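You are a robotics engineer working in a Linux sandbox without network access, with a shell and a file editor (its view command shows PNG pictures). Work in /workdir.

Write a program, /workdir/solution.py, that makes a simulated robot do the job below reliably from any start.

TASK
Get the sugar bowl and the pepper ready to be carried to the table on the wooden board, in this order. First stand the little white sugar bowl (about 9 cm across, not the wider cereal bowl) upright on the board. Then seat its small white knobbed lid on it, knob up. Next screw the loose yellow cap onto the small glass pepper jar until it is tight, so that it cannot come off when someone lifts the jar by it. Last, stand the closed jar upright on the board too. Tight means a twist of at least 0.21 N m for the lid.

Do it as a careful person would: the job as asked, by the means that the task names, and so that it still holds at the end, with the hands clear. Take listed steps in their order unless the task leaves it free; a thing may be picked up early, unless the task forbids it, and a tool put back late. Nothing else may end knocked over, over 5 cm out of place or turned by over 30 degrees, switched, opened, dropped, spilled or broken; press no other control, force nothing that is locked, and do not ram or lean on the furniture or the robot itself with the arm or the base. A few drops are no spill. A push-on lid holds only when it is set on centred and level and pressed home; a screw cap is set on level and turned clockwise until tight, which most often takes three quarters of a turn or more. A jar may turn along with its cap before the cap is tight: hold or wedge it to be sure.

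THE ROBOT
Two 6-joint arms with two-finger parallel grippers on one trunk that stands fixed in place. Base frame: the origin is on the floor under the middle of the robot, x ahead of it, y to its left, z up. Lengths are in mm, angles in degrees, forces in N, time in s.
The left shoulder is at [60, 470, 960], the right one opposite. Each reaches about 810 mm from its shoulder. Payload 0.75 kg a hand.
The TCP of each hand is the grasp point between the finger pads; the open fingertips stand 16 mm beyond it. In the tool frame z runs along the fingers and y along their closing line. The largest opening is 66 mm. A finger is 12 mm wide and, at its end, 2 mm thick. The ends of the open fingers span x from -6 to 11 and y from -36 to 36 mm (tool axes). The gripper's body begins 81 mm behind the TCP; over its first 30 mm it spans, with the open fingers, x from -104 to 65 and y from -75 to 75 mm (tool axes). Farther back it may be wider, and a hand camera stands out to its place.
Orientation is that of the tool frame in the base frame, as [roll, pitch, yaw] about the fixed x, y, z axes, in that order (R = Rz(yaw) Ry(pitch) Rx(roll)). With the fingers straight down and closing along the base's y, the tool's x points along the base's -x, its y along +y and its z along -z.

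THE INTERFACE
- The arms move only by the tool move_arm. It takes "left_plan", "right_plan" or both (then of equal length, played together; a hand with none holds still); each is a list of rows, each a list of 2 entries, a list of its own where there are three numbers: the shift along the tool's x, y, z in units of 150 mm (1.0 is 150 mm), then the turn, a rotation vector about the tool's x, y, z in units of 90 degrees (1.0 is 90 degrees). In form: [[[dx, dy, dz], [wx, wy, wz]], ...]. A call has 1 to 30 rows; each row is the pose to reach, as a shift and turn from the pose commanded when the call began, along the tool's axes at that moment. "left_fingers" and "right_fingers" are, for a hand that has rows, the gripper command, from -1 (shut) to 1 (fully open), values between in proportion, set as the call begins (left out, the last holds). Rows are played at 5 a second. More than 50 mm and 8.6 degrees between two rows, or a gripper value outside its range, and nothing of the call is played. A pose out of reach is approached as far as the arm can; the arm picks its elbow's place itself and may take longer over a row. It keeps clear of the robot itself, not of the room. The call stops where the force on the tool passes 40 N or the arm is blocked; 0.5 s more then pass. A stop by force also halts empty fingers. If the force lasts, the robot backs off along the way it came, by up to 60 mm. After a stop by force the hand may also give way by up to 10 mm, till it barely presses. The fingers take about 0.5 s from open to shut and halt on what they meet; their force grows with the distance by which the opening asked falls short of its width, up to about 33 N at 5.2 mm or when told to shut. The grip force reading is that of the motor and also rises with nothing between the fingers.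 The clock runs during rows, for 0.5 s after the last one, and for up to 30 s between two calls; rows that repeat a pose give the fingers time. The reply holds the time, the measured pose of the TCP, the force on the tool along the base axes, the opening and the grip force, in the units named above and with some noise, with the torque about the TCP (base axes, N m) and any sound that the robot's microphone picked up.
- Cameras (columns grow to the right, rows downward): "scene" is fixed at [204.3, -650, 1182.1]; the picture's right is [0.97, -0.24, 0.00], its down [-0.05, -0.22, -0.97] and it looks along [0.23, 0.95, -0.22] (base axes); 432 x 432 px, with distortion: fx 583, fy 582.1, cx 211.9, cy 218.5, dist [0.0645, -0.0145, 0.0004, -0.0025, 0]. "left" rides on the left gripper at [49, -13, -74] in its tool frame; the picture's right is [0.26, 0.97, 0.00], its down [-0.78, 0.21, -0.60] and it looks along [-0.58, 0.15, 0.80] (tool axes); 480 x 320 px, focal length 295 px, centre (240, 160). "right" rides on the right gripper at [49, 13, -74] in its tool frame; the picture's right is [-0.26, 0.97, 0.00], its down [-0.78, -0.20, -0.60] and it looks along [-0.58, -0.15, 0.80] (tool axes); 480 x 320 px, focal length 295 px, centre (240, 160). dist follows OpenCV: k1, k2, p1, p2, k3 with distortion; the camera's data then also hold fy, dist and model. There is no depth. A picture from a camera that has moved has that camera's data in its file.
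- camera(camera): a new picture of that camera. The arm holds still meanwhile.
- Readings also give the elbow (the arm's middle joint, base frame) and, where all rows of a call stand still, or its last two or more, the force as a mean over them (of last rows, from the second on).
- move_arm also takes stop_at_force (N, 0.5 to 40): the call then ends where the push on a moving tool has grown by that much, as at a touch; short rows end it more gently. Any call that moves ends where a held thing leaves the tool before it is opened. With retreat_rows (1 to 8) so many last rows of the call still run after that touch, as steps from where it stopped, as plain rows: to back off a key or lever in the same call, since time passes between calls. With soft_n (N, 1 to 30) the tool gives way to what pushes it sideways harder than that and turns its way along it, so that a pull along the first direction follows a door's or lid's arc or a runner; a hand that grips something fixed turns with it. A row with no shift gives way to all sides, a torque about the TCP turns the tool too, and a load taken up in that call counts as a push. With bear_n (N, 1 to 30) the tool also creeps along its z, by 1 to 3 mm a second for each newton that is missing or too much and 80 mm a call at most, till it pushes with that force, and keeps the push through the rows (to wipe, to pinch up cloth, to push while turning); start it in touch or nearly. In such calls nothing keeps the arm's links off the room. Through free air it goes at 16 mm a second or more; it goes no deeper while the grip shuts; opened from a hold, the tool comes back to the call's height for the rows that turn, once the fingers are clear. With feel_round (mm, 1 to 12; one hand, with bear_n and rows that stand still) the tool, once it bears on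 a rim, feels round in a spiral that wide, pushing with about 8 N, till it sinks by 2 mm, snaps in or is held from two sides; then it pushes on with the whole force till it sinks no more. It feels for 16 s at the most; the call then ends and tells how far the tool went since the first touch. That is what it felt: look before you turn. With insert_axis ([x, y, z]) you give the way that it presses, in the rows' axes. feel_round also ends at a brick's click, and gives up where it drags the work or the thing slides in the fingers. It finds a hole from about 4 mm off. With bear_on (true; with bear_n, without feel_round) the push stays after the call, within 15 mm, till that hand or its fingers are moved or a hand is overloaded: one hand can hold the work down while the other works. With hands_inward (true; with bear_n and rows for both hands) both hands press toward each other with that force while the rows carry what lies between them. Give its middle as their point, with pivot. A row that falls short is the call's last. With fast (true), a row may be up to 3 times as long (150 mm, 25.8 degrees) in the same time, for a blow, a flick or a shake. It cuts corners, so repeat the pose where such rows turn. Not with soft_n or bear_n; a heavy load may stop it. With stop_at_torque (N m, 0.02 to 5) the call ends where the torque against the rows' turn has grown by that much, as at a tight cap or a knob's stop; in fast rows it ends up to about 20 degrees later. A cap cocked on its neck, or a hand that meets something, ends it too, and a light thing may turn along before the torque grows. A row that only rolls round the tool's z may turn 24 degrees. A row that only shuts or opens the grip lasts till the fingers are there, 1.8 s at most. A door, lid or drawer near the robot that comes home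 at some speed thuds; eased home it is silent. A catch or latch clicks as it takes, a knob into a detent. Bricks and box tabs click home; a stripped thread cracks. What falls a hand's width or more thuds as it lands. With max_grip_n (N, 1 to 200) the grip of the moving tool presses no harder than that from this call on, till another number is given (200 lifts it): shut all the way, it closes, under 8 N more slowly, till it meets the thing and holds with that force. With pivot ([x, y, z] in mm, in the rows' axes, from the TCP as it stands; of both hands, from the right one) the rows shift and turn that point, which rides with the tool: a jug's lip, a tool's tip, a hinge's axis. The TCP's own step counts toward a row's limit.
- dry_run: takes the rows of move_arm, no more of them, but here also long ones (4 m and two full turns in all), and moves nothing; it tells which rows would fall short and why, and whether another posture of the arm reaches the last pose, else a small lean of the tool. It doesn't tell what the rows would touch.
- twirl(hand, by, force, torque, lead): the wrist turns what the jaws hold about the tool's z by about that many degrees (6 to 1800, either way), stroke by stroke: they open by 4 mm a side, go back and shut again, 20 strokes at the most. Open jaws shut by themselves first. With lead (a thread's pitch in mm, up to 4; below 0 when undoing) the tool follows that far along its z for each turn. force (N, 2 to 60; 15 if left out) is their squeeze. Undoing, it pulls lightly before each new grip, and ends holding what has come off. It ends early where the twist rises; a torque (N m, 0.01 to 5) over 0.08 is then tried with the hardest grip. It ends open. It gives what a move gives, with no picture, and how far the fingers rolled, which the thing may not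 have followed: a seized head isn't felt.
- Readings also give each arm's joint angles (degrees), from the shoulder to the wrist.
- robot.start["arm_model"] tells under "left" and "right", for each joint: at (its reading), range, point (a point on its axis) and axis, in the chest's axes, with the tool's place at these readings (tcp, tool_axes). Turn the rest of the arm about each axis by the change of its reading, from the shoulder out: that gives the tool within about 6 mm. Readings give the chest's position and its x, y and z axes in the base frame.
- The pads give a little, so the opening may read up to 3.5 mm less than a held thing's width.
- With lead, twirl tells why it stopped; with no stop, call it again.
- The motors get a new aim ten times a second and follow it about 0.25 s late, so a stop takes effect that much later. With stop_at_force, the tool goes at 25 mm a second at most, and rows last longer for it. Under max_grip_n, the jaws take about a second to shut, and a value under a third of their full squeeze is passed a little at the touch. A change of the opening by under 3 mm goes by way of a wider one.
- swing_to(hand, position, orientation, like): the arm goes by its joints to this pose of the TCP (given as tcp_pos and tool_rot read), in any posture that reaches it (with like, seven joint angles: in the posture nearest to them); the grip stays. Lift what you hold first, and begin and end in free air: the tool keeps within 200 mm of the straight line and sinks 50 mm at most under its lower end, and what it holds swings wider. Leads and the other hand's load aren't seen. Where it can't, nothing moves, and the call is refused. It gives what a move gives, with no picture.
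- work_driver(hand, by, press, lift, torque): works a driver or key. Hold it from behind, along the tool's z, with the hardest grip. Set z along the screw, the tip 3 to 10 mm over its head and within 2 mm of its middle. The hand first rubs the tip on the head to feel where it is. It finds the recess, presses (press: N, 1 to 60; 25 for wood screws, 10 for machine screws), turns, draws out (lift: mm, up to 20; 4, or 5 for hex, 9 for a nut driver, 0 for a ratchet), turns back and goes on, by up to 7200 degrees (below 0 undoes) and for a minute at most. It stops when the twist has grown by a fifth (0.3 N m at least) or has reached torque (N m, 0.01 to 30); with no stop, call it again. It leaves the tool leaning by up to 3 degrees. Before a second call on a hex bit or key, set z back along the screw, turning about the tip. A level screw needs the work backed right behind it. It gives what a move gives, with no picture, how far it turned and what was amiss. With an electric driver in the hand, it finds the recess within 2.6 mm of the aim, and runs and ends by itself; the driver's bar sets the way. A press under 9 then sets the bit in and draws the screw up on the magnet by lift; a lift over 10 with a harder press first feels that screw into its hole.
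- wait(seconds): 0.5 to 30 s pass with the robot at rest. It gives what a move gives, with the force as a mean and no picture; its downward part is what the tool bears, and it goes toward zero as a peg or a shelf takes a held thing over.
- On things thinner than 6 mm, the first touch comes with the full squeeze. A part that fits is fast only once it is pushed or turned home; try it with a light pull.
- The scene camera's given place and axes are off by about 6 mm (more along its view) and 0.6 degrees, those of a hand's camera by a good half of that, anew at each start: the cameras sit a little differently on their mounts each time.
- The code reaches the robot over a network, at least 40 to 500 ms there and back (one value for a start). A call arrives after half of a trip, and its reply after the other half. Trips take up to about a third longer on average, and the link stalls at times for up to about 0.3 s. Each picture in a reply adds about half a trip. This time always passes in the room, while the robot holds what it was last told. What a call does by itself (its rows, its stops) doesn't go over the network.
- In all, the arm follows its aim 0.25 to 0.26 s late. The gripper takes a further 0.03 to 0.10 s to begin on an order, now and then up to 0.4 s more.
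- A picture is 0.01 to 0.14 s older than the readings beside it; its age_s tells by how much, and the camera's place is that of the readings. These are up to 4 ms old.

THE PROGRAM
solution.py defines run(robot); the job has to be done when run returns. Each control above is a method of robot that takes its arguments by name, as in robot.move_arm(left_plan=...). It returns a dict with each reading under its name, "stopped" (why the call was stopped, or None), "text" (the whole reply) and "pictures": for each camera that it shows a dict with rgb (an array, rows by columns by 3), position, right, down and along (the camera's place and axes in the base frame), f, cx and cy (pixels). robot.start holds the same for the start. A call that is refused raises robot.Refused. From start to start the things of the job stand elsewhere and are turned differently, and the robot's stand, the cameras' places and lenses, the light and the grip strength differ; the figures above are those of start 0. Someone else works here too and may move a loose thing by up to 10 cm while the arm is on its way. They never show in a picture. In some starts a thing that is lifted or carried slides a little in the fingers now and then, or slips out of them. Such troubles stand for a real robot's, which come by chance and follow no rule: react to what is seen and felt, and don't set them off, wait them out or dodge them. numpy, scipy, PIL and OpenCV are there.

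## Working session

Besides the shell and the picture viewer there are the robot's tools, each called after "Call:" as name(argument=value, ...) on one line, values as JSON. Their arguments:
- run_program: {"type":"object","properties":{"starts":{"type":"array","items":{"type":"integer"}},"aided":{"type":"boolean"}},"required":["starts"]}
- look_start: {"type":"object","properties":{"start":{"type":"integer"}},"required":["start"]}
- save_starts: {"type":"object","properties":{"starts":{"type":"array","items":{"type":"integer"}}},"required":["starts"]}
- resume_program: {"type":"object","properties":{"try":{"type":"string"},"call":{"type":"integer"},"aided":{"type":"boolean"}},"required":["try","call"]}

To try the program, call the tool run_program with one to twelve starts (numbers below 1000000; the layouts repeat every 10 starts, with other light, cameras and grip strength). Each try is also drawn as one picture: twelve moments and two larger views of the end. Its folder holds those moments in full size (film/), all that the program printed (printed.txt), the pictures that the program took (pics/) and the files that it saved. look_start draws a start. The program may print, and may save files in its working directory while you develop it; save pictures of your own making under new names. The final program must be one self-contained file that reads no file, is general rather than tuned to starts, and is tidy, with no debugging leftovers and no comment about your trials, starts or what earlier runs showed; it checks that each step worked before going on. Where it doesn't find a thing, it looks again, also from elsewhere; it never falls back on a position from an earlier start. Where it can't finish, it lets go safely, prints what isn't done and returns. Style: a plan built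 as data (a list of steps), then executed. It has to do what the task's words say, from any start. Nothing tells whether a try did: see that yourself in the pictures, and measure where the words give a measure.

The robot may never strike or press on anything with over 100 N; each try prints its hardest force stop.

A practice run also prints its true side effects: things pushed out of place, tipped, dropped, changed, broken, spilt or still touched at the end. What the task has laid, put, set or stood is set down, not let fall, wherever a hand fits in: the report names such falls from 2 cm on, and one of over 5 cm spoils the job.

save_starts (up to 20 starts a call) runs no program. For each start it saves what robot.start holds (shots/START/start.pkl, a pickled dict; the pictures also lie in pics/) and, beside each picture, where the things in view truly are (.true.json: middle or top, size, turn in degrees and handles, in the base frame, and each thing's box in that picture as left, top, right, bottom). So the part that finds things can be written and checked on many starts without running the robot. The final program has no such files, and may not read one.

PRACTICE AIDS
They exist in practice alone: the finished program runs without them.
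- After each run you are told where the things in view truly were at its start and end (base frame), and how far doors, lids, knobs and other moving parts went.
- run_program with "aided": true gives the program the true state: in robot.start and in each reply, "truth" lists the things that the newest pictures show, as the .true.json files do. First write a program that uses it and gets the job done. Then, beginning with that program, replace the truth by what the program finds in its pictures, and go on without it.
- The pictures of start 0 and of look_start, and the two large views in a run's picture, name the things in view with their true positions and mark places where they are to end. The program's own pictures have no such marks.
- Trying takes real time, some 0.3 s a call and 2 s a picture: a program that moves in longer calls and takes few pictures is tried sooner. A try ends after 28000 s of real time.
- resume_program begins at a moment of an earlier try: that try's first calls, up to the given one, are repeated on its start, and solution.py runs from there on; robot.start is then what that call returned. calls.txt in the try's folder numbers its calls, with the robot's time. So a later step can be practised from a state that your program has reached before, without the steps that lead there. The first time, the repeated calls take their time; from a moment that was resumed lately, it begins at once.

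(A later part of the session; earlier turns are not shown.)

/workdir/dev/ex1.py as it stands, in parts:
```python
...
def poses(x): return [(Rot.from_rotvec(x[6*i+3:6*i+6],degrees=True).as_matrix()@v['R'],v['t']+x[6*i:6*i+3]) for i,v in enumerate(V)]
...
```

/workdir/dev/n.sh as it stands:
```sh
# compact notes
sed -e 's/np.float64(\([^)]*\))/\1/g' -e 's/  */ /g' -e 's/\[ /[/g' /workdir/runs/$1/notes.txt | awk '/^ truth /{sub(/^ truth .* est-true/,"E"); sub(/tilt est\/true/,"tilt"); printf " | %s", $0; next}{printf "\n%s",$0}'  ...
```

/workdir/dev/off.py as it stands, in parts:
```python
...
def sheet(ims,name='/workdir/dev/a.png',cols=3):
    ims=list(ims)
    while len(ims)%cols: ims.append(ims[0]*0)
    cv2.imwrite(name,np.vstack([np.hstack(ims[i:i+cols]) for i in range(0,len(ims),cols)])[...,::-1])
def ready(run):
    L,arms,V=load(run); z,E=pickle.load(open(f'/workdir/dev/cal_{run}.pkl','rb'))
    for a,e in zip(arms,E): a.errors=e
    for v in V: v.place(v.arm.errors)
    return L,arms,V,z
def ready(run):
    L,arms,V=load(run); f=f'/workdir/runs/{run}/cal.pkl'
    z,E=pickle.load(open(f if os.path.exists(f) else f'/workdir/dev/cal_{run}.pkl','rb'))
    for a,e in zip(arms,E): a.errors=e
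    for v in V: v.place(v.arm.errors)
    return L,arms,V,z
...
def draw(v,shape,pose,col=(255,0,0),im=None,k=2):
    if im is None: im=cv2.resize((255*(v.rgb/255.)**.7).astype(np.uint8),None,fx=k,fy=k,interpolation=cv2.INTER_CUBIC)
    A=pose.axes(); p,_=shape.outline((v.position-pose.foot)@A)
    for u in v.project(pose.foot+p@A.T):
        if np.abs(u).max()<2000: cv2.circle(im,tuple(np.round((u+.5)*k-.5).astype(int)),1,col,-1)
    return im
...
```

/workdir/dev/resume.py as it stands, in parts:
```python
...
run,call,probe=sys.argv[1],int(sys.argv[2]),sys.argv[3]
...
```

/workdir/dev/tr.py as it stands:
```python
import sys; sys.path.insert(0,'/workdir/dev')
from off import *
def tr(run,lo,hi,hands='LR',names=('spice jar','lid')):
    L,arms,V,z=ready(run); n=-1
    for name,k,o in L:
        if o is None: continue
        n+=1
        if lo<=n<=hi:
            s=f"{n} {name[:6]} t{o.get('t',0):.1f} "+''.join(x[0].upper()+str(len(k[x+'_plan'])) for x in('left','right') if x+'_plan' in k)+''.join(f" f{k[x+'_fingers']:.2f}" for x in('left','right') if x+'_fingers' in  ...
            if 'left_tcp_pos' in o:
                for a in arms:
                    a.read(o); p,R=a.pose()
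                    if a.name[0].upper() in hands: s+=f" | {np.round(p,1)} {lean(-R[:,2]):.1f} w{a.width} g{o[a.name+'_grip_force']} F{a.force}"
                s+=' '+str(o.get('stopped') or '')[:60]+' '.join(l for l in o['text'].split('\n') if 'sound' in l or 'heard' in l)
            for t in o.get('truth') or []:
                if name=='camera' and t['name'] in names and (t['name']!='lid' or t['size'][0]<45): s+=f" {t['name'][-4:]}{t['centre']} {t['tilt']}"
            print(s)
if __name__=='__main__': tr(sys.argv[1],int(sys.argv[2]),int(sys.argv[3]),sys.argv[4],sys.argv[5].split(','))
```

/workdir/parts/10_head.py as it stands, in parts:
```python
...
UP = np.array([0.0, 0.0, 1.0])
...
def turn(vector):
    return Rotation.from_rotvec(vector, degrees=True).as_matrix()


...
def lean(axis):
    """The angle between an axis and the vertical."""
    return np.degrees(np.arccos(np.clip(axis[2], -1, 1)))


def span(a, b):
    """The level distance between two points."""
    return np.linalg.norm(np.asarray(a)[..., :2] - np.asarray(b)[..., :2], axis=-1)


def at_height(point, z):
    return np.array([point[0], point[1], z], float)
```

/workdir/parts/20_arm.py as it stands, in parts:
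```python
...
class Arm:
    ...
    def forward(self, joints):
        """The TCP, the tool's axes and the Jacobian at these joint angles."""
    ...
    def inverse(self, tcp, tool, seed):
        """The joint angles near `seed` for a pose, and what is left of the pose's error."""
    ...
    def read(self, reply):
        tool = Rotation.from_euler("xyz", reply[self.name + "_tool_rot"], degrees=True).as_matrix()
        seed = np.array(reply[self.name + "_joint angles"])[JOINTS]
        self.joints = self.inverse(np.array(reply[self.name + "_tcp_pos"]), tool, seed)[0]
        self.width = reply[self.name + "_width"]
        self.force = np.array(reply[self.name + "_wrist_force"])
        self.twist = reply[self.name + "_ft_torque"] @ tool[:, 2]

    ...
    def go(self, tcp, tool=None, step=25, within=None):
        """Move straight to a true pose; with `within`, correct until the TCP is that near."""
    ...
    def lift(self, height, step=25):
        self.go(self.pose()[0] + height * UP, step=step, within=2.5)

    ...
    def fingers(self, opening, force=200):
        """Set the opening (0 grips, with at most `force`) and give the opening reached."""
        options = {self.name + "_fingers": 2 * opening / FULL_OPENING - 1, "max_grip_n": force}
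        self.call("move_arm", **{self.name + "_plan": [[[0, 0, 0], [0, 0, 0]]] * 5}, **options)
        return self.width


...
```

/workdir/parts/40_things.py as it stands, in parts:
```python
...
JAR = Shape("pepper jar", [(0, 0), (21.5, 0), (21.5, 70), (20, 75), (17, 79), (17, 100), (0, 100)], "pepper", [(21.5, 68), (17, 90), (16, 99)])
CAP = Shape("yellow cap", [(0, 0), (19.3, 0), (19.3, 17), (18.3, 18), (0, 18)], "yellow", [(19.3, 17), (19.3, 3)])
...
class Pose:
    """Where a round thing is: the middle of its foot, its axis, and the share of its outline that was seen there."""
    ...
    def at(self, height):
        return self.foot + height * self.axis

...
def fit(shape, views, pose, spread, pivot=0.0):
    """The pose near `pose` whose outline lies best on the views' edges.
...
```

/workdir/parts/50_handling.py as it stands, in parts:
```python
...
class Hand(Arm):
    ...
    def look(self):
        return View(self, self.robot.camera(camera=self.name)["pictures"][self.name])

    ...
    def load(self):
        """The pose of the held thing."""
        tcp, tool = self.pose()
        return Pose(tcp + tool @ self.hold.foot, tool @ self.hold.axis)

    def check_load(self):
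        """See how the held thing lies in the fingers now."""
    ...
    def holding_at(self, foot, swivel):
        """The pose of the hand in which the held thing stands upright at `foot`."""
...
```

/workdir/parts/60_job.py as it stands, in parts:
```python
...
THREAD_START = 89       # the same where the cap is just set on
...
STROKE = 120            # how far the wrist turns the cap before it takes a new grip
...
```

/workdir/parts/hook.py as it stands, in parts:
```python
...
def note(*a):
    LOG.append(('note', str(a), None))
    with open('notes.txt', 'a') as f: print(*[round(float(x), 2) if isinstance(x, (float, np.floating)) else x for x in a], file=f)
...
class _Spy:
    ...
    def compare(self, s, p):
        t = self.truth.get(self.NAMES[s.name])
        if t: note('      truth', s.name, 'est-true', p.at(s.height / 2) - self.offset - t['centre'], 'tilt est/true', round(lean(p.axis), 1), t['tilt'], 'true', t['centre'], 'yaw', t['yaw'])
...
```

```bash
cd /workdir && python3 dev/tr.py 015_start4 78 94 L "sugar bowl lid"; sh dev/n.sh 015_start4 | grep -v 'stops so far' | head -90
```

```text
78 move_a t159.8 L3 | [330.2  36.1 901. ] 10.3 w18.6 g31.9 F[-0.6  0.3 -7.9] 
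79 camera t0.0   lid[331.0, 39.0, 880.0] 0
80 move_a t161.0 L2 | [329.8  35.3 898.6] 9.6 w18.6 g31.8 F[-9.8 15.2 -1.3] 
81 move_a t167.4 L29 | [405.8 229.3 922.9] 9.6 w18.6 g32.0 F[13.5 -9.9 -2.1] 
82 move_a t172.8 L24 | [455.9 362.  985. ] 9.1 w18.6 g31.8 F[-6.3  0.7 -1. ] 
83 camera t0.0   lid[458.0, 364.0, 961.0] 2
84 move_a t174.1 L3 | [457.7 362.5 978.9] 9.5 w18.6 g32.3 F[3.9 0.9 9.7] 
85 move_a t175.1 L2 | [456.4 361.  975.9] 9.5 w18.6 g32.4 F[ 4.4 -0.2 10.4] 
86 move_a t176.7 L5 | [456.7 360.6 975.4] 10.4 w18.6 g31.7 F[ 2.   1.9 23.2] 
87 move_a t178.2 L5 | [456.2 359.7 974.7] 10.3 w18.4 g32.1 F[-9.6  2.9 21.7] 
88 move_a t179.8 L5 | [456.2 359.7 974.4] 10.3 w18.4 g32.3 F[-15.5   5.2  26.7] 
89 move_a t180.7 L5 f0.33 | [455.5 357.6 967.2] 9.3 w38.7 g0.1 F[-1.5 -0.8  1.5] stopped in row 1 (left hand): the force on the tool passed i
90 move_a t183.0 L9 | [ 445.6  361.6 1036.8] 9.8 w39.0 g0.0 F[ 0.7 -1.3 -8.8] 
91 move_a t184.8 L5 f1.00 | [ 445.9  362.2 1038.2] 10.0 w65.9 g0.1 F[ 1.5 -0.9 -6.3] 
92 move_a t187.8 L12 | [ 416.4  318.6 1016. ] 0.3 w65.9 g0.1 F[-12.5   6.4  -5.8] 
93 camera t0.0   lid[459.0, 363.0, 948.0] 0
94 move_a t192.6 L21 | [ 419.5  404.2 1016.4] 0.3 w65.9 g0.0 F[15.3 -4.6  2.8] 

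calibration 850.82 0.2
front 299.0 board [431. 296.4] 88864
 find cereal bowl [0.51, 0.51, 0.17, 0.15]
 find sugar bowl's lid [0.88, 0.19, 0.25, 0.23, 0.36, 0.2, 0.23, 0.17]
 find sugar bowl [0.61, 0.62, 0.2, 0.2]
 find yellow cap [0.71, 0.71, 0.24, 0.18, 0.27, 0.21, 0.22, 0.17]
 find pepper jar [0.48, 0.49, 0.22, 0.24]
gauge [-1.6 -1.3 0.8] level 850.82
found cereal bowl [638.6 139.5 850.8] 0.51 | E [0.1 0.9 0. ] tilt 0.0 0 true [640.0, 140.0, 884.0] yaw -90.0
found sugar bowl's lid [329.3 38.1 850.8] 0.88 | E [-0.2 -0.5 0. ] tilt 0.0 0 true [331.0, 40.0, 868.0] yaw 6.0
found sugar bowl [437.1 49.5 850.8] 0.62 | E [-0.4 -0.2 0.5] tilt 0.0 0 true [439.0, 51.0, 882.0] yaw 2.0
found yellow cap [428.6 -141. 850.8] 0.71 | E [0.2 0.3 0. ] tilt 0.0 0 true [430.0, -140.0, 859.0] yaw 90.0
found pepper jar [343.6 -82.1 850.8] 0.49 | E [0.2 0.2 0. ] tilt 0.0 0 true [345.0, -81.0, 900.0] yaw 143.0
snapshot 33
transfer left sugar bowl [437.1 49.5 850.8] -> [455. 360. 872.8] [15, 0, -36.3] 0
take sugar bowl [15, 0, -36.3] shift [-0.6 0.4 0. ] match 0.41 | E [-1. 0.2 0.5] tilt 0.0 0 true [439.0, 51.0, 882.0] yaw 2.0
take sugar bowl [15, 0, -36.3] shift [-0.4 -0.2 0. ] match 0.51 | E [-0.7 -0.4 0.5] tilt 0.0 0 true [439.0, 51.0, 882.0] yaw 2.0
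 at grasp [-0.3 0.5 1. ]
 width 4.6 moved by grip [-1.4 0.8 -1.4]
 in hand sugar bowl shift [4.3 5.4 0.3] axis [-2.2 -5.6 57. ] match 0.38 width 4.6 | E [1.2 -1.5 -6. ] tilt 6.0 8 true [438.0, 55.0, 896.0] yaw 6.0
 carry cost [89, 71, 64, 57, 51, 44, 51, 57, 64, 127, 161] 42
 in hand sugar bowl shift [-1.4 0.6 1.6] axis [0.6 0. 57.3] match 0.45 width 4.6 | E [-0.4 -0.6 -3. ] tilt 0.6 2 true [457.0, 364.0, 930.0] yaw 39.0
 over [0.1 0.2 5.3] [-7. 3.6 -1.5]
 down [0.3 -0.5 -1.4] [1.2 0.1 5.9]
refit sugar bowl 3 shift [-0.7 1.3 0. ] axis [0. 0. 57.3] match 0.55 | E [-1.9 -0.8 0.5] tilt 0.0 0 true [458.0, 363.0, 904.0] yaw 39.0
snapshot 63
transfer left sugar bowl's lid [329.3 38.1 850.8] -> [454.6 360.8 930.8] [10, 0, 0] 0
take sugar bowl's lid [10, 0, 0] shift [0.4 -0. 0. ] match 0.86 | E [0.2 -0.5 0. ] tilt 0.0 0 true [331.0, 40.0, 868.0] yaw 6.0
take sugar bowl's lid [10, 0, 0] shift [0. 0. 0.] match 0.89 | E [-0.1 -0.5 0. ] tilt 0.0 0 true [331.0, 40.0, 868.0] yaw 6.0
 at grasp [-0.6 -0.6 0.2]
 width 18.6 moved by grip [-0.6 -0.2 -0.7]
 in hand sugar bowl's lid shift [-0.2 -0.7 0.3] axis [-1. 0.3 57.3] match 0.64 width 18.6 | E [0.2 -0.6 -0.6] tilt 1.1 0 true [331.0, 39.0, 880.0] yaw 6.0
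 carry cost [185, 170, 148, 134, 127, 120, 127, 134, 140, 147, 154] 46
 in hand sugar bowl's lid shift [0. -0. 0.2] axis [0.4 0.6 57.3] match 0.69 width 18.6 | E [-2.1 -0.4 2.6] tilt 0.7 2 true [458.0, 364.0, 961.0] yaw 48.0
 over [0.5 0.6 6.5] [4.4 -0.2 10.4]
 down [1.5 0.1 6. ] [2. 1.9 23.2]
 down [0.9 -0.8 5.4] [-9.6 2.9 21.7]
 down [0.9 -0.8 5.1] [-15.5 5.2 26.7]
refit sugar bowl 3 shift [0.3 -0.4 0. ] axis [0. 0. 57.3] match 0.34 | E [-2.6 -0.3 0.5] tilt 0.0 0 true [459.0, 362.0, 904.0] yaw 39.0
refit sugar bowl's lid 3 shift [0.5 1. 2.5] axis [1. -0.3 57.3] match 0.72 | E [-1.2 -0.7 2.5] tilt 1.0 0 true [459.0, 363.0, 948.0] yaw 48.0
snapshot 97
transfer left pepper jar [343.6 -82.1 850.8] -> [343.6 -82.1 850.8] [85, 0, 0] 0
take pepper jar [85, 0, 0] shift [1.8 -2.1 0. ] match 0.51 | E [2. -1.9 0. ] tilt 0.0 0 true [345.0, -81.0, 900.0] yaw 143.0
take pepper jar [85, 0, 0] shift [1.7 -2. 0. ] match 0.29 | E [1.9 -1.8 0. ] tilt 0.0 0 true [345.0, -81.0, 900.0] yaw 143.0
 at grasp [-0.2 -0.9 0.8]
 width 41.7 moved by grip [0.5 -1.2 0.6]
regrip 41.7 [0.8 -1. -0.1] [-5.1 9.7 8. ]
refit pepper jar 3 shift [0.6 -1.3 0. ] axis [0. 0. 57.3] match 0.43 | E [0.8 0.8 0. ] tilt 0.0 0 true [345.0, -83.0, 900.0] yaw 142.0
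snapshot 115
take yellow cap [0, 15, 0] shift [0.1 -0.6 0. ] match 0.84 | E [0.3 -0.3 0. ] tilt 0.0 0 true [430.0, -140.0, 859.0] yaw 90.0
take yellow cap [0, 15, 0] shift [-0.1 -0.6 0. ] match 0.76 | E [0.1 -0.3 0. ] tilt 0.0 0 true [430.0, -140.0, 859.0] yaw 90.0
 at grasp [-0.4 0. -0.6]
 width 37.5 moved by grip [0.6 -0.1 2. ]
 in hand yellow cap shift [-0.1 0.9 -2.4] axis [-0.1 0.1 57.3] match 0.5 width 37.5 | E [0.2 0.5 -1.8] tilt 0.1 0 true [431.0, -140.0, 869.0] yaw 90.0
 carry cost [153, 137, 130, 123, 117, 110, 117, 123, 130, 137, 143] 22
snapshot 131
 in hand yellow cap shift [0. -0.4 1.6] axis [0.4 -1.4 57.3] match 0.42 width 37.5 | E [1.1 -0.9 -0.7] tilt 1.4 0 true [347.0, -82.0, 973.0] yaw 146.0
over neck [-0.8 -0.8 104.7] | E [1.9 -0.9 -0.3] tilt 0.1 2 true [343.0, -82.0, 964.0] yaw 147.0
on neck [0.5 1.8 98.8] [3.4 4.7 21.5] | E [1.1 -0.5 -0.2] tilt 1.6 4 true [345.0, -80.0, 958.0] yaw 146.0
 in hand yellow cap shift [0.1 -0.4 0.2] axis [-0.8 -0.3 57.3] match 0.49 width 37.6 | E [1.1 -1.6 -0. ] tilt 0.9 4 true [346.0, -79.0, 973.0] yaw 146.0
over neck [-1.3 0.3 102.9] | E [1.5 -1.8 -0.1] tilt 0.2 4 true [343.0, -80.0, 962.0] yaw 146.0
on neck [-0.4 1.9 97.8] [3.7 7.7 19. ] | E [1.3 -1.5 -0.2] tilt 1.2 8 true [344.0, -79.0, 957.0] yaw 145.0
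 in hand yellow cap shift [0.2 -0.2 -0.1] axis [-1.7 1.2 57.3] match 0.45 width 37.6 | E [1.2 -1.3 -0.7] tilt 2.1 9 true [345.0, -80.0, 970.0] yaw 145.0
over neck [0.5 0.2 104.5] | E [1.3 -1. -0.5] tilt 0.2 7 true [345.0, -81.0, 964.0] yaw 145.0
on neck [1.2 -1.2 89.3] [5.2 3.9 21.3] | E [2. -1.3 -0.7] tilt 0.0 7 true [345.0, -82.0, 949.0] yaw 145.0
stroke 37.4 [1.7 -1.3 110.3]
 turned 120.04 twist 0.07 [1. -0.4 110.3] | E [-1.2 0.8 -4.5] tilt 0.0 6 true [347.0, -83.0, 949.0] yaw 25.0 | E [-0.2 0.8 0. ] tilt 0.0 1 true [346.0, -83.0, 900.0] yaw 142.0
 back 0.02
stroke 38.0 [-0.6 0.8 109.2]
 turned 119.94 twist 0.05 [1.5 -0.5 110.2] | E [1.8 0.8 -5.5] tilt 0.0 1 true [344.0, -83.0, 950.0] yaw -96.0 | E [0.8 1.8 0. ] tilt 0.0 0 true [345.0, -84.0, 900.0] yaw 142.0
 back 0.04
stroke 37.7 [0.1 0.7 109.5]
 turned 119.96 twist 0.04 [2.3 -0.5 111.2] | E [0.8 0.8 -5.5] tilt 0.0 1 true [345.0, -83.0, 950.0] yaw 140.0 | E [0.8 1.8 0. ] tilt 0.0 0 true [345.0, -84.0, 900.0] yaw 142.0
 back 0.07
stroke 37.2 [-0.7 0.3 109.3]
 turned 119.45 twist 0.14 [0.8 -2. 108.4] | E [1.8 1.8 -2.5] tilt 0.0 1 true [344.0, -84.0, 947.0] yaw 21.0 | E [1.8 1.8 0. ] tilt 0.0 1 true [344.0, -84.0, 900.0] yaw 141.0
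 back 0.04
stroke 38.2 [-0.3 -0.2 107.3]
 turned 119.87 twist 0.1 [1. -0.7 106.1] | E [0.8 0.8 -0.5] tilt 0.0 1 true [345.0, -83.0, 945.0] yaw -99.0 | E [0.8 1.8 0. ] tilt 0.0 1 true [345.0, -84.0, 900.0] yaw 142.0
 back 0.03
stroke 38.1 [-0.3 -0.4 107.3]
 stopped at 43.93 0.46
 turned 45.69 twist 0.44 [-0.5 0.6 107. ] | E [1.8 0.8 -0.5] tilt 0.0 0 true [344.0, -83.0, 945.0] yaw -145.0 | E [1.8 0.8 0. ] tilt 0.0 0 true [344.0, -83.0, 900.0] yaw 138.0
 back 0.01
refit yellow cap 2 shift [-0.4 0.1 -2.1] axis [0. -1.8 57.3] match 0.75 | E [1.4 0.7 -2.6] tilt 1.8 0 true [344.0, -83.0, 945.0] yaw -145.0
snapshot 222
transfer left closed pepper jar [343.9 -83.4 850.8] -> [425. 210. 872.8] [85, 0, 0] 0
 carry cost [98, 87, 62, 41, 35, 28, 35, 41, 48, 55, 61] 42
 over [-0.4 0.7 5.7] [-4.5 3.6 2.8]
```

```bash
cd /workdir && cat dev/off.py | head -60; cat > dev/cmd.py <<'EOF'
import sys; sys.path.insert(0,'/workdir/dev')
from off import *
run=sys.argv[1]; lo,hi=int(sys.argv[2]),int(sys.argv[3]); side=sys.argv[4]
L,arms,V,z=ready(run); a=[x for x in arms if x.name==side][0]
n=-1; cmd=None
for name,k,o in L:
    if o is None: continue
    n+=1
    if name=='start':
        a.read(o); cmd=a.forward(a.joints)[:2]; continue
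    if side+'_tcp_pos' not in o: continue
    a.read(o)
    if name=='move_arm' and side+'_plan' in k:
        r=k[side+'_plan'][-1]
        cmd=(cmd[0]+cmd[1]@(np.array(r[0])*150), cmd[1]@turn(np.array(r[1])*90))
    if name=='swing_to' and k['hand']==side:
        cmd=(np.array(k['position']), Rotation.from_euler('xyz',k['orientation'],degrees=True).as_matrix())
    jc=a.inverse(*cmd,a.joints)[0]
    if lo<=n<=hi and (side+'_plan' in k or name=='swing_to'): print(n,name[:5],'cmd-meas',np.round(cmd[0]-a.forward(a.joints)[0],1),np.round(jc-a.joints,2),'F',a.force,str(o.get('stopped') or '')[:30])
EOF
python3 dev/cmd.py 015_start4 34 130 left
```

```text
"""load the parts offline"""
import pickle, numpy as np, glob, os
np.set_printoptions(precision=2,suppress=True,linewidth=180)
_src=''.join(open(f).read() for f in sorted(glob.glob('/workdir/parts/[0-9]*.py')))
exec(compile(_src,'parts','exec'))
class Stub:
    def __init__(s,start): s.start=start
def load(run):
    L=pickle.load(open(f'/workdir/runs/{run}/log.pkl','rb'))
    start=L[0][2]; arms={h:Arm(Stub(start),h) for h in('left','right')}; V=[]; truth={}; n=-1
    for name,k,o in L:
        if o is None: continue
        n+=1
        for t in o.get('truth') or []:
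            if 'centre' in t and not (t['name']=='lid' and t['size'][0]>45): truth[t['name']]=t
        if 'left_tcp_pos' in o:
            for a in arms.values(): a.read(o)
        if name=='camera' and k['camera']!='scene':
            v=View(arms[k['camera']],o['pictures'][k['camera']]); v.truth=dict(truth); v.call=n; v.width=v.arm.width; V.append(v)
    return L,list(arms.values()),V
def sheet(ims,name='/workdir/dev/a.png',cols=3):
    ims=list(ims)
    while len(ims)%cols: ims.append(ims[0]*0)
    cv2.imwrite(name,np.vstack([np.hstack(ims[i:i+cols]) for i in range(0,len(ims),cols)])[...,::-1])
def ready(run):
    L,arms,V=load(run); z,E=pickle.load(open(f'/workdir/dev/cal_{run}.pkl','rb'))
    for a,e in zip(arms,E): a.errors=e
    for v in V: v.place(v.arm.errors)
    return L,arms,V,z
def ready(run):
    L,arms,V=load(run); f=f'/workdir/runs/{run}/cal.pkl'
    z,E=pickle.load(open(f if os.path.exists(f) else f'/workdir/dev/cal_{run}.pkl','rb'))
    for a,e in zip(arms,E): a.errors=e
    for v in V: v.place(v.arm.errors)
    return L,arms,V,z
def trace(run,lo,hi,hand=0):
    L,arms,V,z=ready(run); a=arms[hand]; n=-1
    for name,k,o in L:
        if o is None: continue
        n+=1
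        if lo<=n<=hi and 'left_tcp_pos' in o:
            a.read(o); p,R=a.pose()
            print(n,name,len(k.get(a.name+'_plan',[])),np.round(p,1),'tilt',round(lean(-R[:,2]),1),'w',a.width,'g',o[a.name+'_grip_force'],'F',a.force,'T',o[a.name+'_ft_torque'],o['stopped'] or '')
def draw(v,shape,pose,col=(255,0,0),im=None,k=2):
    if im is None: im=cv2.resize((255*(v.rgb/255.)**.7).astype(np.uint8),None,fx=k,fy=k,interpolation=cv2.INTER_CUBIC)
    A=pose.axes(); p,_=shape.outline((v.position-pose.foot)@A)
    for u in v.project(pose.foot+p@A.T):
        if np.abs(u).max()<2000: cv2.circle(im,tuple(np.round((u+.5)*k-.5).astype(int)),1,col,-1)
    return im
def commands(run,hand=0):
    """true commanded joints after each call, rebuilt from the rows"""
    L=pickle.load(open(f'/workdir/runs/{run}/log.pkl','rb')); a=Arm(Stub(L[0][2]),('left','right')[hand])
    p,R=a.forward(a.joints)[:2]; n=-1; out=[]; q=a.joints.copy()
    for name,k,o in L:
        if o is None: continue
        n+=1
        if 'left_tcp_pos' not in o or n==0: continue
        q0=a.joints.copy(); a.read(o); rows=k.get(a.name+'_plan')
        if rows: p,R=p+R@np.array(rows[-1][0])*150,R@turn(np.array(rows[-1][1])*90)
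        if name in('swing_to','twirl') and k['hand']==a.name: return out
34 move_ cmd-meas [ 0.4 -1.7 -1.2] [ 0.14  0.17 -0.   -0.2  -0.43  0.16] F [-11.7  17.3  -4.9] 
35 move_ cmd-meas [-1.8  1.3 16.5] [ 0.05 -2.22  0.88  0.05 -0.58 -0.02] F [ 15.1 -19.    2.6] 
36 move_ cmd-meas [-0.7  1.6 17. ] [-0.16 -2.02  0.41  0.34 -0.16 -0.38] F [ 14.2 -18.3   1.2] 
38 move_ cmd-meas [ 0.1 -0.  -2.3] [-0.09 -0.01  0.48  0.24 -0.64 -0.15] F [-11.9  13.8  -2. ] 
39 move_ cmd-meas [ 0.   1.  20.5] [-0.13 -2.57  0.9   0.17 -0.76  0.1 ] F [ 5.1 -6.9 -4.4] 
40 move_ cmd-meas [-0.2  1.9 18.5] [-0.06 -2.53  1.18 -0.17 -0.85  0.33] F [-0.2 -0.8 -7.4] 
42 move_ cmd-meas [-1.4  0.6 -5.6] [ 0.09  0.34  0.39 -0.06 -0.2   0.13] F [-2.7  5.8  2.2] 
43 move_ cmd-meas [-0.3  0.3 -3.2] [-0.01  0.14  0.35  0.05 -0.37 -0.02] F [-7.  11.1 -0.2] 
44 move_ cmd-meas [ 2.2 -1.8 26.2] [-0.07 -2.5  -0.21 -0.01 -0.15 -0.05] F [  0.2  -0.3 -10.5] 
45 move_ cmd-meas [ 3.4 -0.8 26.6] [-0.24 -2.61 -0.03  0.   -0.42 -0.14] F [ 1.8 -4.4 -9.2] 
47 move_ cmd-meas [ 1.6  1.5 22. ] [-0.27 -2.4   0.31  0.17 -0.22 -0.4 ] F [ 16.3 -19.6  -1.2] 
48 move_ cmd-meas [ 0.4  2.7 10.7] [-0.27 -1.7   0.46 -0.16 -0.45  0.  ] F [ 14.  -10.   -2.6] 
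49 move_ cmd-meas [-0.2  1.3 10.3] [ 0.11 -1.67  0.35 -0.72 -0.41  0.51] F [15.  -7.1 -2.7] 
51 move_ cmd-meas [-0.3  0.1 -3.6] [ 0.24  0.41  0.12 -0.66 -0.16  0.17] F [ 1.4 -0.4  3.5] 
52 move_ cmd-meas [ 1.3 -1.1 -0.8] [ 0.33  0.39 -0.36 -0.72  0.05  0.28] F [-7.   3.6 -1.5] 
53 move_ cmd-meas [-0.6  0.2 -4.5] [ 0.31  0.43  0.3  -0.9  -0.39  0.47] F [1.2 0.1 5.9] 
54 move_ cmd-meas [-0.5  0.5 -4.3] [ 0.32  0.41  0.28 -1.04 -0.36  0.86] F [-4.4  1.8  1.6] 
55 move_ cmd-meas [ 1.4  0.6 11.8] [ 0.31 -1.36 -0.37 -1.09 -0.15  0.88] F [ 1.2 -1.2 -9. ] 
56 move_ cmd-meas [ 1.1  0.  10.9] [ 0.38 -1.23 -0.38 -1.03 -0.08  1.01] F [ 2.7 -2.2 -6.6] 
57 move_ cmd-meas [ 0.5  0.2 11.7] [ 0.42 -1.2  -0.61 -1.08  0.3   0.81] F [ 1.1  0.3 -7.8] 
58 move_ cmd-meas [ 1.  -0.8 -1.2] [ 0.21  0.35 -0.22 -0.33  0.02  0.33] F [-12.7   7.6  -5.9] 
60 move_ cmd-meas [-2.8  2.1  6.6] [ 0.19 -1.46  0.55 -0.81 -0.13  0.21] F [13.9 -4.1  1.5] 
62 move_ cmd-meas [-2.2 -0.   5.8] [ 0.5  -1.28  0.43 -0.69 -0.22  0.8 ] F [14.8 -5.7  3.3] 
64 move_ cmd-meas [-0.7 -2.7 -1.3] [ 0.16  0.34 -0.29  0.17 -0.17 -0.05] F [-8.2 14.5 -4.2] 
65 move_ cmd-meas [-1.7  0.9 -7.2] [-0.06  0.46  0.56  0.48 -0.35 -0.34] F [ 1.9 -2.8  6.4] 
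66 move_ cmd-meas [-0.5  2.7 -7.4] [-0.24  0.45  0.61  0.37 -0.14 -0.5 ] F [ 0.  -1.8  6.1] 
68 move_ cmd-meas [ 0.4  3.5 -7.7] [-0.33  0.26  1.05  0.22 -0.84 -0.32] F [ 0.7 -3.4  5.7] 
69 move_ cmd-meas [ 0.4  3.  -5.2] [-0.25  0.18  0.67  0.1  -0.38 -0.22] F [ 0.1 -1.4  3.7] 
71 move_ cmd-meas [-0.5  2.6 -6.8] [-0.07  0.31  0.8  -0.12 -0.67  0.15] F [-1.  -0.4  5.3] 
72 move_ cmd-meas [-1.7  1.3 -5.2] [ 0.01  0.38  0.33  0.25 -0.1  -0.02] F [ 2.4 -3.2  5.6] 
73 move_ cmd-meas [-0.7 -1.1 -3.1] [ 0.07  0.29  0.15  0.16 -0.5  -0.2 ] F [-9.2 15.7 -0.8] 
74 move_ cmd-meas [ 0.7 -2.4 15.2] [-0.04 -1.72  0.07  0.3  -0.26 -0.12] F [  7.6 -11.6  -4.2] 
75 move_ cmd-meas [ 0.5  1.3 -5. ] [-0.15  0.57 -0.04  0.08  0.09  0.2 ] F [-5.   7.5  0.6] 
76 move_ cmd-meas [ 0.5  0.9 -4. ] [-0.1   0.44  0.   -0.01 -0.03  0.11] F [-1.4  1.3  4.3] 
77 move_ cmd-meas [ 2.4 -2.9 19.5] [-0.12 -2.02 -0.23  0.18 -0.15  0.07] F [-0.2  0.3 -8.3] 
78 move_ cmd-meas [ 1.8 -2.9 17.7] [-0.09 -1.91 -0.04  0.23 -0.44  0.16] F [-0.6  0.3 -7.9] 
80 move_ cmd-meas [ 1.9 -0.2 -0.4] [-0.29  0.36 -0.55  0.35  0.38 -0.29] F [-9.8 15.2 -1.3] 
81 move_ cmd-meas [1.5 2.8 9.1] [-0.36 -1.44  0.3  -0.17 -0.14 -0.11] F [13.5 -9.9 -2.1] 
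82 move_ cmd-meas [2.3 0.9 0.6] [ 0.03  0.27 -0.44 -0.55  0.06  0.52] F [-6.3  0.7 -1. ] 
84 move_ cmd-meas [-1.4 -0.6 -6.1] [ 0.46  0.43  0.59 -0.76 -0.44  0.78] F [3.9 0.9 9.7] 
85 move_ cmd-meas [-1.7 -1.1 -6.7] [ 0.49  0.59  0.47 -0.63 -0.21  0.37] F [ 4.4 -0.2 10.4] 
86 move_ cmd-meas [ -2.4  -1.1 -15.4] [ 0.39  1.6   0.73 -0.38 -0.43  0.06] F [ 2.   1.9 23.2] 
87 move_ cmd-meas [ -2.9  -0.4 -22.8] [ 0.34  2.57  0.82 -0.4  -0.4   0.27] F [-9.6  2.9 21.7] 
88 move_ cmd-meas [ -3.2   0.9 -29.8] [ 0.18  3.52  0.85 -0.41 -0.35  0.53] F [-15.5   5.2  26.7] 
89 move_ cmd-meas [ -2.4   3.  -22.4] [ 0.05  2.5   0.86 -0.81 -0.45  0.59] F [-1.5 -0.8  1.5] stopped in row 1 (left hand): 
90 move_ cmd-meas [  1.2   1.  -11.7] [ 0.09  1.3   0.47 -0.59 -0.34  0.7 ] F [ 0.7 -1.3 -8.8] 
91 move_ cmd-meas [  0.9   0.4 -13.1] [ 0.17  1.43  0.56 -0.57 -0.37  0.58] F [ 1.5 -0.9 -6.3] 
92 move_ cmd-meas [  0.9  -2.  -24. ] [ 0.14  3.34  0.22  0.15 -0.05  0.48] F [-12.5   6.4  -5.8] 
94 move_ cmd-meas [ -2.8   2.  -14.1] [ 0.26  1.24  1.23 -0.89 -0.33  0.39] F [15.3 -4.6  2.8] 
96 move_ cmd-meas [ -1.9   0.4 -14.9] [ 0.24  1.61  0.97 -0.37 -0.28  0.51] F [15.1 -3.9  2. ] 
98 move_ cmd-meas [  5.1  -2.1 -20.9] [ 0.18  3.27  0.1  -0.22  0.04  0.45] F [-10.   5.  -8.] 
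99 swing cmd-meas [-2.4 -0.2  3.8] [ 0.18 -0.25  0.13 -0.3  -0.71  0.31] F [ 0.5 -2.1  6.6] 
100 move_ cmd-meas [ 0.8 -2.8  7.1] [ 0.17 -0.15 -0.54  0.45 -0.65 -0.12] F [-3.   6.6  6.4] 
101 move_ cmd-meas [ 1.4 -3.8 27. ] [ 0.07 -2.32 -0.61  0.09 -0.17 -0.14] F [-0.5  1.3 -8.2] 
102 move_ cmd-meas [ 2.1 -3.2 27.6] [-0.05 -2.56 -0.59 -0.05  0.28 -0.25] F [ -1.8   1.7 -10.9] 
104 move_ cmd-meas [ 1.4 -3.9  7.8] [-0.06 -0.23 -0.92 -0.39  0.17  0.03] F [-5.2 12.   5.3] 
105 move_ cmd-meas [ 1.9 -3.2  8.9] [-0.06 -0.29 -0.78 -0.11 -0.24  0.16] F [-5.2  9.6  6.4] 
107 move_ cmd-meas [ 2.1 -2.9  8.3] [ 0.06 -0.25 -0.78  0.51 -0.06 -0.18] F [-6.2 11.8  5.7] 
108 move_ cmd-meas [ 1.3 -2.7  8.4] [-0.14 -0.32 -0.64 -0.58 -0.18  0.43] F [-4.  11.3  4.3] 
109 move_ cmd-meas [ 0.1 -2.7  4.4] [ 0.07  0.09 -0.59 -0.11 -0.39  0.27] F [-5.1  9.7  8. ] 
```

```bash
cd /workdir && sed -i "s/extra = \[l for l in o\['text'\].split('\\\\n') if not l.startswith((/extra = [l for l in o['text'].split('\\\\n') if 'stops so far' not in l and not l.startswith((/" parts/hook.py && grep -n "extra =" parts/hook.py
cat > parts/probe7.py <<'EOF'


def probe(job):
    right, jar = job.right, job.poses[JAR]
    def see(tag):
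        note(tag, right.load().foot - jar.foot, right.force, right.width); job.left.look(); job.robot.compare(CAP, right.load()); job.robot.compare(JAR, jar)
    for off in [(2.5, 0), (0, 2.5), (-2.5, 0), (0, -2.5), (3, 3)]:
        right.check_load()
        right.go(*right.holding_at(jar.at(JAR.height + 3) + [*off, 0], STROKE / 2), step=6, within=0.8)
        see(f'over {off}')
        r = right.call("move_arm", right_plan=[[[0, 0, 0], [0, 0, 0]]] * 5, bear_n=10, feel_round=5)
        right.trail = np.zeros(6)
        note('t', r['t'])
        see('felt')
        if right.load().foot[2] < jar.foot[2] + THREAD_START + 4:
            right.fingers(50)
            right.go(*right.holding_at(jar.at(THREAD_START), STROKE / 2), step=3, within=1)
            right.fingers(0)
            see('regrip')
        right.lift(25, step=4)
EOF
python3 dev/resume.py 015_start4 131 parts/probe7.py; grep -n "^131\|^ *131" runs/015_start4/calls.txt | head; head -5 runs/015_start4/calls.txt
```

```text
39:            extra = [l for l in o['text'].split('\n') if 'stops so far' not in l and not l.startswith(('t:', 'left_', 'right_', 'chest', 'taken', 'left joints', 'right joints'))]
131:131 249.9 s move_arm
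1 3.4 s move_arm
2 6.7 s move_arm
3 6.8 s camera
4 9.4 s move_arm
5 9.4 s camera
```

Call:
resume_program(try="015_start4", call=131, aided=true)

```text
start 4: the program ran to its end; ended at 393 s after 78 calls; force stops 1, the hardest at 40 N; side effects: spice jar is still touched; spice jar/cap is still touched; picture: runs/016_start4/film.png
truly, at the start (base frame, mm): sugar bowl middle [439.0, 51.0, 882.0], turned 2.0 degrees; chopping board top [435.0, 300.0, 872.0], turned 90.0 degrees; sugar bowl lid middle [331.0, 40.0, 868.0], turned 6.0 degrees; spice jar middle [345.0, -81.0, 900.0], turned 143.0 degrees; lid middle [430.0, -140.0, 859.0], turned 90.0 degrees; wooden board middle [435.0, 300.0, 861.0], turned 90.0 degrees; spoon middle [600.0, -80.0, 859.0], turned 94.0 degrees; cereal bowl middle [640.0, 140.0, 884.0], turned -90.0 degrees; kitchen scale tare button middle [624.0, 305.0, 869.0], slid to -0.0 (shut 0.0, open 2.0)
truly, at the end (base frame, mm): sugar bowl middle [459.0, 362.0, 904.0], turned 39.0 degrees; chopping board top [435.0, 300.0, 872.0], turned 90.0 degrees; sugar bowl lid middle [459.0, 363.0, 948.0], turned 48.0 degrees; spice jar middle [347.0, -82.0, 900.0], turned 139.0 degrees; lid middle [347.0, -66.0, 982.0], turned 138.0 degrees; spoon middle [600.0, -80.0, 859.0], turned 94.0 degrees; cereal bowl middle [640.0, 140.0, 884.0], turned -90.0 degrees; mug middle [650.0, -300.0, 897.0], turned 150.0 degrees; wooden board middle [435.0, 300.0, 861.0], turned 90.0 degrees
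truly, parts that move: kitchen scale tare button slides from 0 (shut) to 2 (open) mm: -0 at the start, -0 to -0 on the way, -0 at the end; rice cooker heat dial turns from 210 (shut) to 0 (open) degrees: 210 at the start, 210 to 210 on the way, 210 at the end; top bench drawer slides from 0 (shut) to 400 (open) mm: 0 at the start, 0 to 0 on the way, 0 at the end; middle bench drawer slides from 0 (shut) to 400 (open) mm: 0 at the start, 0 to 0 on the way, 0 at the end
```

```bash
cd /workdir && sh dev/n.sh 016_start4 400 | sed 's/ | E [^|]*true \(\[[^]]*\]\) yaw [-0-9.]*$/ J\1/'
```

```text
 in hand yellow cap shift [-0. -0.4 1.6] axis [0.2 -1.7 57.3] match 0.44 width 37.5 J[347.0, -82.0, 973.0]
over (2.5, 0) [2.7 0.2 102.8] [-3.4 -5.4 1.7] 37.5 | E [1.5 -0.9 -0.2] tilt 0.2 2 true [347.0, -81.0, 962.0] yaw 146.0 J[345.0, -83.0, 900.0]
 call 12 move_arm ['the right tool went since the first touch: [3.4, -4.0, 0.2]']
t 276.6
felt [7.1 -1.9 99.8] [3. 9.7 23. ] 37.5 | E [1.8 -1.4 -0.2] tilt 1.9 1 true [351.0, -83.0, 959.0] yaw 145.0 J[345.0, -84.0, 900.0]
 in hand yellow cap shift [-0. 0.1 0.1] axis [-0.1 -1.6 57.3] match 0.48 width 37.5 J[353.0, -84.0, 985.0]
over (0, 2.5) [-0.1 2. 102.2] [-10.9 -15.1 -5.6] 37.5 | E [1.7 -1.1 0.2] tilt 0.2 2 true [344.0, -79.0, 961.0] yaw 147.0 J[345.0, -84.0, 900.0]
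 call 27 move_arm ['the right tool went since the first touch: [-0.7, 1.6, -8.2]', 'stopped in row 5 (right hand): it sank and bears again, or is held from two sides; the commanded pose is now the measured one']
t 306.0
felt [-0.4 2.8 91.3] [5.8 7.3 5.1] 37.6 | E [1.4 -0.4 -0.8] tilt 6.1 29 true [344.0, -78.0, 951.0] yaw 147.0 J[345.0, -83.0, 900.0]
regrip [0.2 0.1 90. ] [0. -0.1 -1.3] 38.1 | E [1. 0.9 1. ] tilt 0.0 0 true [345.0, -83.0, 948.0] yaw 132.0 J[345.0, -83.0, 900.0]
 in hand yellow cap shift [0.8 -1.1 -1. ] axis [0. 0.3 57.3] match 0.29 width 38.1 J[345.0, -84.0, 973.0]
over (-2.5, 0) [-2.5 0.6 103.8] [1.3 2.5 5.3] 38.1 | E [0.3 0.4 0.8] tilt 0.1 0 true [343.0, -82.0, 962.0] yaw 132.0 J[345.0, -83.0, 900.0]
 call 44 move_arm ['the right tool went since the first touch: [2.7, 3.0, -8.1]', 'stopped in row 5 (right hand): it sank and bears again, or is held from two sides; the commanded pose is now the measured one']
t 334.4
felt [1. 4. 92.3] [5.1 7. 4.7] 37.9 | E [0.7 1.7 0.3] tilt 1.3 15 true [346.0, -80.0, 951.0] yaw 134.0 J[346.0, -83.0, 900.0]
regrip [1.6 -0.3 88.3] [-6.7 -10.7 -0.1] 37.7 | E [1.3 -0.4 -0.7] tilt 0.2 1 true [346.0, -82.0, 948.0] yaw 135.0 J[346.0, -83.0, 900.0]
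 in hand yellow cap shift [0.6 -0.6 -0.1] axis [-0.4 -0.1 57.3] match 0.3 width 37.7 J[346.0, -82.0, 973.0]
over (0, -2.5) [-0. -2.1 103.8] [11. 15.4 2.6] 37.7 | E [0.7 -0.3 -0.2] tilt 0.1 1 true [345.0, -84.0, 963.0] yaw 135.0 J[346.0, -83.0, 901.0]
 call 63 move_arm ['the right tool went since the first touch: [0.6, 1.1, -11.2]', 'stopped in row 5 (right hand): it sank and bears again, or is held from two sides; the commanded pose is now the measured one']
t 359.4
felt [1.7 0.1 88. ] [1.3 1. 3.6] 37.7 | E [1.3 -0.3 -1. ] tilt 2.3 1 true [346.0, -82.0, 948.0] yaw 135.0 J[347.0, -82.0, 900.0]
regrip [0.4 -0.2 89.1] [-9.7 -14.5 0.2] 37.8 | E [0.1 0.7 0.1] tilt 0.5 1 true [346.0, -83.0, 948.0] yaw 134.0 J[346.0, -83.0, 900.0]
 in hand yellow cap shift [1. -1.2 -0.7] axis [-0.5 -0.4 57.3] match 0.38 width 37.7 J[345.0, -82.0, 974.0]
over (3, 3) [3.1 3.2 103.3] [-9.9 -14.6 -4.1] 37.7 | E [1.8 -1. -0.7] tilt 0.3 1 true [347.0, -78.0, 963.0] yaw 135.0 J[346.0, -83.0, 901.0]
 call 74 move_arm ['the right tool went since the first touch: [-1.5, 8.1, 0.1]']
t 387.2
felt [3.7 14.7 99.7] [-11.5 -5.1 16.5] 37.7 | E [2.4 -0.8 -0.3] tilt 2.5 2 true [347.0, -67.0, 959.0] yaw 137.0 J[347.0, -82.0, 900.0]
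real {'camera': 23, 'move_arm': 360} total 651.74 cpu 1.84
```

```bash
cd /workdir && cat > /tmp/a.py <<'EOF'
import sys; sys.path.insert(0,'/workdir/dev')
from off import *
L,arms,V,z=ready('015_start4')
vs=[v for v in V if 110<=v.call<=150]
print([(v.call,v.arm.name) for v in vs])
pick=[v for v in vs if v.call>=131][:4]+[v for v in vs if v.call<116][-2:]
sheet([(255*(v.rgb/255.)**.7).astype(np.uint8) for v in pick],cols=3)
print([(v.call,v.arm.name) for v in pick])
EOF
python3 /tmp/a.py
```

```text
[(111, 'right'), (113, 'right'), (115, 'right'), (119, 'right'), (124, 'right'), (129, 'right'), (132, 'right'), (142, 'left'), (144, 'left'), (148, 'right')]
[(132, 'right'), (142, 'left'), (144, 'left'), (148, 'right'), (113, 'right'), (115, 'right')]
```

View /workdir/dev/a.png

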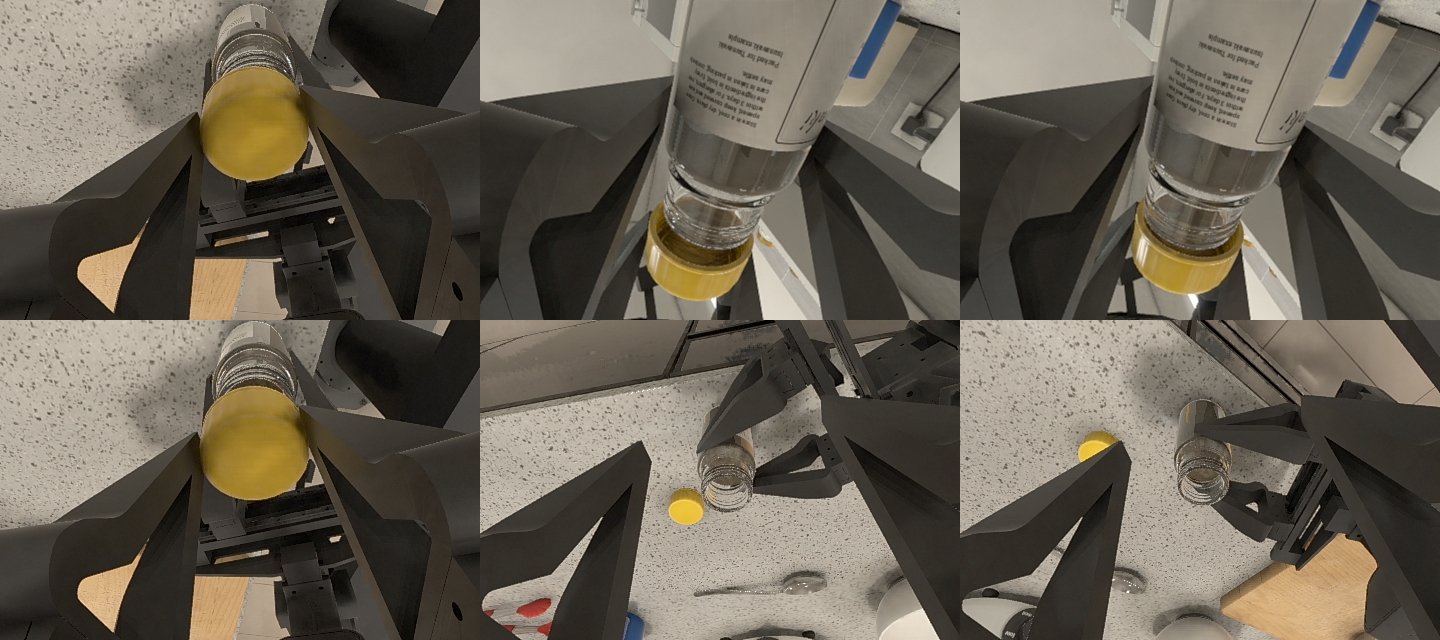

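```bash
cd /workdir && cat > /tmp/a.py <<'EOF'
import sys; sys.path.insert(0,'/workdir/dev')
from off import *
ims=[]
for run in ['015_start4','015_start7','015_start8','015_start9','016_start4']:
    L,arms,V,z=ready(run)
    S=pickle.load(open(f'/workdir/runs/{run if run[:3]=="015" else "015_start4"}/snaps.pkl','rb')); off=list(S.values())[-1]['offset']
    rng=np.random.default_rng(0)
    for v in V:
        c,j=v.truth.get('lid'),v.truth.get('spice jar')
        if not c or not j or not 955<c['centre'][2]<980 or j['centre'][2]>905 or span(c['centre'],j['centre'])>6: continue
        cap0=Pose(np.array(c['centre'])+off-9*UP+rng.normal(size=3),UP); jar0=Pose(at_height(np.array(j['centre'])+off+rng.normal(size=3),z),UP)
        cap=fit(CAP,[v],cap0,[2,2,1,3,3],9); jar=fit(JAR,[v],jar0,[2,2,0,1,1],62)
        a=np.cross(cap.at(9)-v.position,UP); a/=np.linalg.norm(a)
        est=a@(cap.at(0)-jar.at(100)); tru=a@(np.array(c['centre'])-j['centre'])
        print(run,v.call,v.arm.name,'z',c['centre'][2],'tilt',c['tilt'],'est %.1f true %.1f diff %.1f'%(est,tru,est-tru),'match %.2f %.2f'%(cap.match,jar.match),'jar lat err %.1f cap %.1f'%(a@(jar.at(100)-off-j['centre']),a@(cap.foot-off-c['centre'])),'jar lean %.1f'%lean(jar.axis))
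        if not any(i[0]==(run,v.arm.name) for i in ims): ims.append(((run,v.arm.name),draw(v,JAR,jar,(0,255,0),draw(v,CAP,cap))[:,240:780]))
sheet([i[1] for i in ims[:8]],cols=4)
EOF
python3 /tmp/a.py
```

```text
015_start4 132 right z 973.0 tilt 0 est 0.5 true 2.2 diff -1.7 match 0.44 0.39 jar lat err 2.5 cap 0.8 jar lean 0.9
015_start4 142 left z 964.0 tilt 2 est 0.7 true 1.0 diff -0.2 match 0.44 0.61 jar lat err 0.1 cap -0.1 jar lean 0.8
015_start4 144 left z 958.0 tilt 4 est -1.3 true -1.9 diff 0.6 match 0.41 0.49 jar lat err -0.3 cap 0.3 jar lean 0.6
015_start4 148 right z 973.0 tilt 4 est 1.1 true 1.7 diff -0.7 match 0.46 0.40 jar lat err 1.5 cap 0.8 jar lean 0.5
015_start4 158 left z 962.0 tilt 4 est 0.6 true -0.9 diff 1.5 match 0.38 0.65 jar lat err -0.6 cap 0.9 jar lean 0.6
015_start4 160 left z 957.0 tilt 8 est -0.8 true -2.4 diff 1.6 match 0.44 0.50 jar lat err -0.9 cap 0.8 jar lean 0.7
015_start4 163 right z 970.0 tilt 9 est 0.4 true 0.8 diff -0.5 match 0.36 0.37 jar lat err 1.6 cap 1.1 jar lean 0.8
015_start4 167 left z 964.0 tilt 7 est -0.8 true -1.9 diff 1.1 match 0.39 0.61 jar lat err -0.6 cap 0.6 jar lean 0.9
015_start7 194 right z 972.0 tilt 3 est 1.5 true 1.2 diff 0.4 match 0.42 0.34 jar lat err 0.9 cap 1.2 jar lean 0.3
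015_start7 204 left z 960.0 tilt 3 est -0.7 true -0.2 diff -0.5 match 0.45 0.45 jar lat err -0.5 cap -0.9 jar lean 0.8
015_start8 149 right z 976.0 tilt 1 est 1.3 true 1.1 diff 0.2 match 0.47 0.49 jar lat err 0.3 cap 0.5 jar lean 0.1
015_start8 154 left z 965.0 tilt 1 est 0.4 true -0.6 diff 1.0 match 0.36 0.41 jar lat err -1.2 cap -0.2 jar lean 1.1
015_start8 156 left z 959.0 tilt 2 est -0.7 true -2.0 diff 1.3 match 0.38 0.23 jar lat err -0.8 cap 0.5 jar lean 1.1
015_start8 159 right z 973.0 tilt 2 est 1.7 true 2.3 diff -0.6 match 0.46 0.47 jar lat err 1.1 cap 0.5 jar lean 0.2
015_start8 169 left z 964.0 tilt 2 est 0.5 true -1.0 diff 1.5 match 0.35 0.36 jar lat err -1.6 cap -0.1 jar lean 0.8
015_start9 239 right z 971.0 tilt 1 est 1.4 true 1.0 diff 0.5 match 0.31 0.43 jar lat err -1.0 cap -0.5 jar lean 0.2
015_start9 245 left z 963.0 tilt 1 est 0.1 true 0.2 diff -0.1 match 0.46 0.57 jar lat err 0.3 cap 0.2 jar lean 0.5
015_start9 247 left z 957.0 tilt 8 est -1.6 true -1.9 diff 0.3 match 0.45 0.35 jar lat err 0.4 cap 0.7 jar lean 0.5
015_start9 250 right z 970.0 tilt 11 est 1.6 true 1.0 diff 0.6 match 0.31 0.41 jar lat err -0.9 cap -0.2 jar lean 0.2
015_start9 260 left z 965.0 tilt 12 est -0.5 true -0.6 diff 0.1 match 0.40 0.56 jar lat err 0.1 cap 0.2 jar lean 1.1
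016_start4 1 right z 973.0 tilt 0 est 2.7 true -1.2 diff 3.8 match 0.17 0.17 jar lat err -5.1 cap -1.3 jar lean 0.4
016_start4 11 left z 962.0 tilt 2 est -2.5 true -2.8 diff 0.3 match 0.46 0.56 jar lat err 0.1 cap 0.4 jar lean 0.6
016_start4 26 left z 961.0 tilt 2 est -2.2 true -2.5 diff 0.3 match 0.41 0.59 jar lat err -0.1 cap 0.2 jar lean 0.8
016_start4 40 right z 973.0 tilt 0 est -1.2 true -0.2 diff -0.9 match 0.31 0.43 jar lat err 1.7 cap 0.8 jar lean 0.9
016_start4 43 left z 962.0 tilt 0 est 2.2 true 1.0 diff 1.2 match 0.46 0.59 jar lat err -0.6 cap 0.6 jar lean 0.5
016_start4 59 right z 973.0 tilt 1 est -0.6 true 0.2 diff -0.8 match 0.30 0.40 jar lat err 1.4 cap 0.6 jar lean 0.9
016_start4 62 left z 963.0 tilt 1 est 1.9 true 1.4 diff 0.5 match 0.34 0.61 jar lat err -0.5 cap 0.0 jar lean 0.4
016_start4 71 right z 974.0 tilt 1 est -0.1 true -0.8 diff 0.7 match 0.40 0.38 jar lat err 0.7 cap 1.4 jar lean 0.6
016_start4 73 left z 963.0 tilt 1 est -4.0 true -4.1 diff 0.1 match 0.44 0.57 jar lat err 0.2 cap 0.2 jar lean 0.7
```

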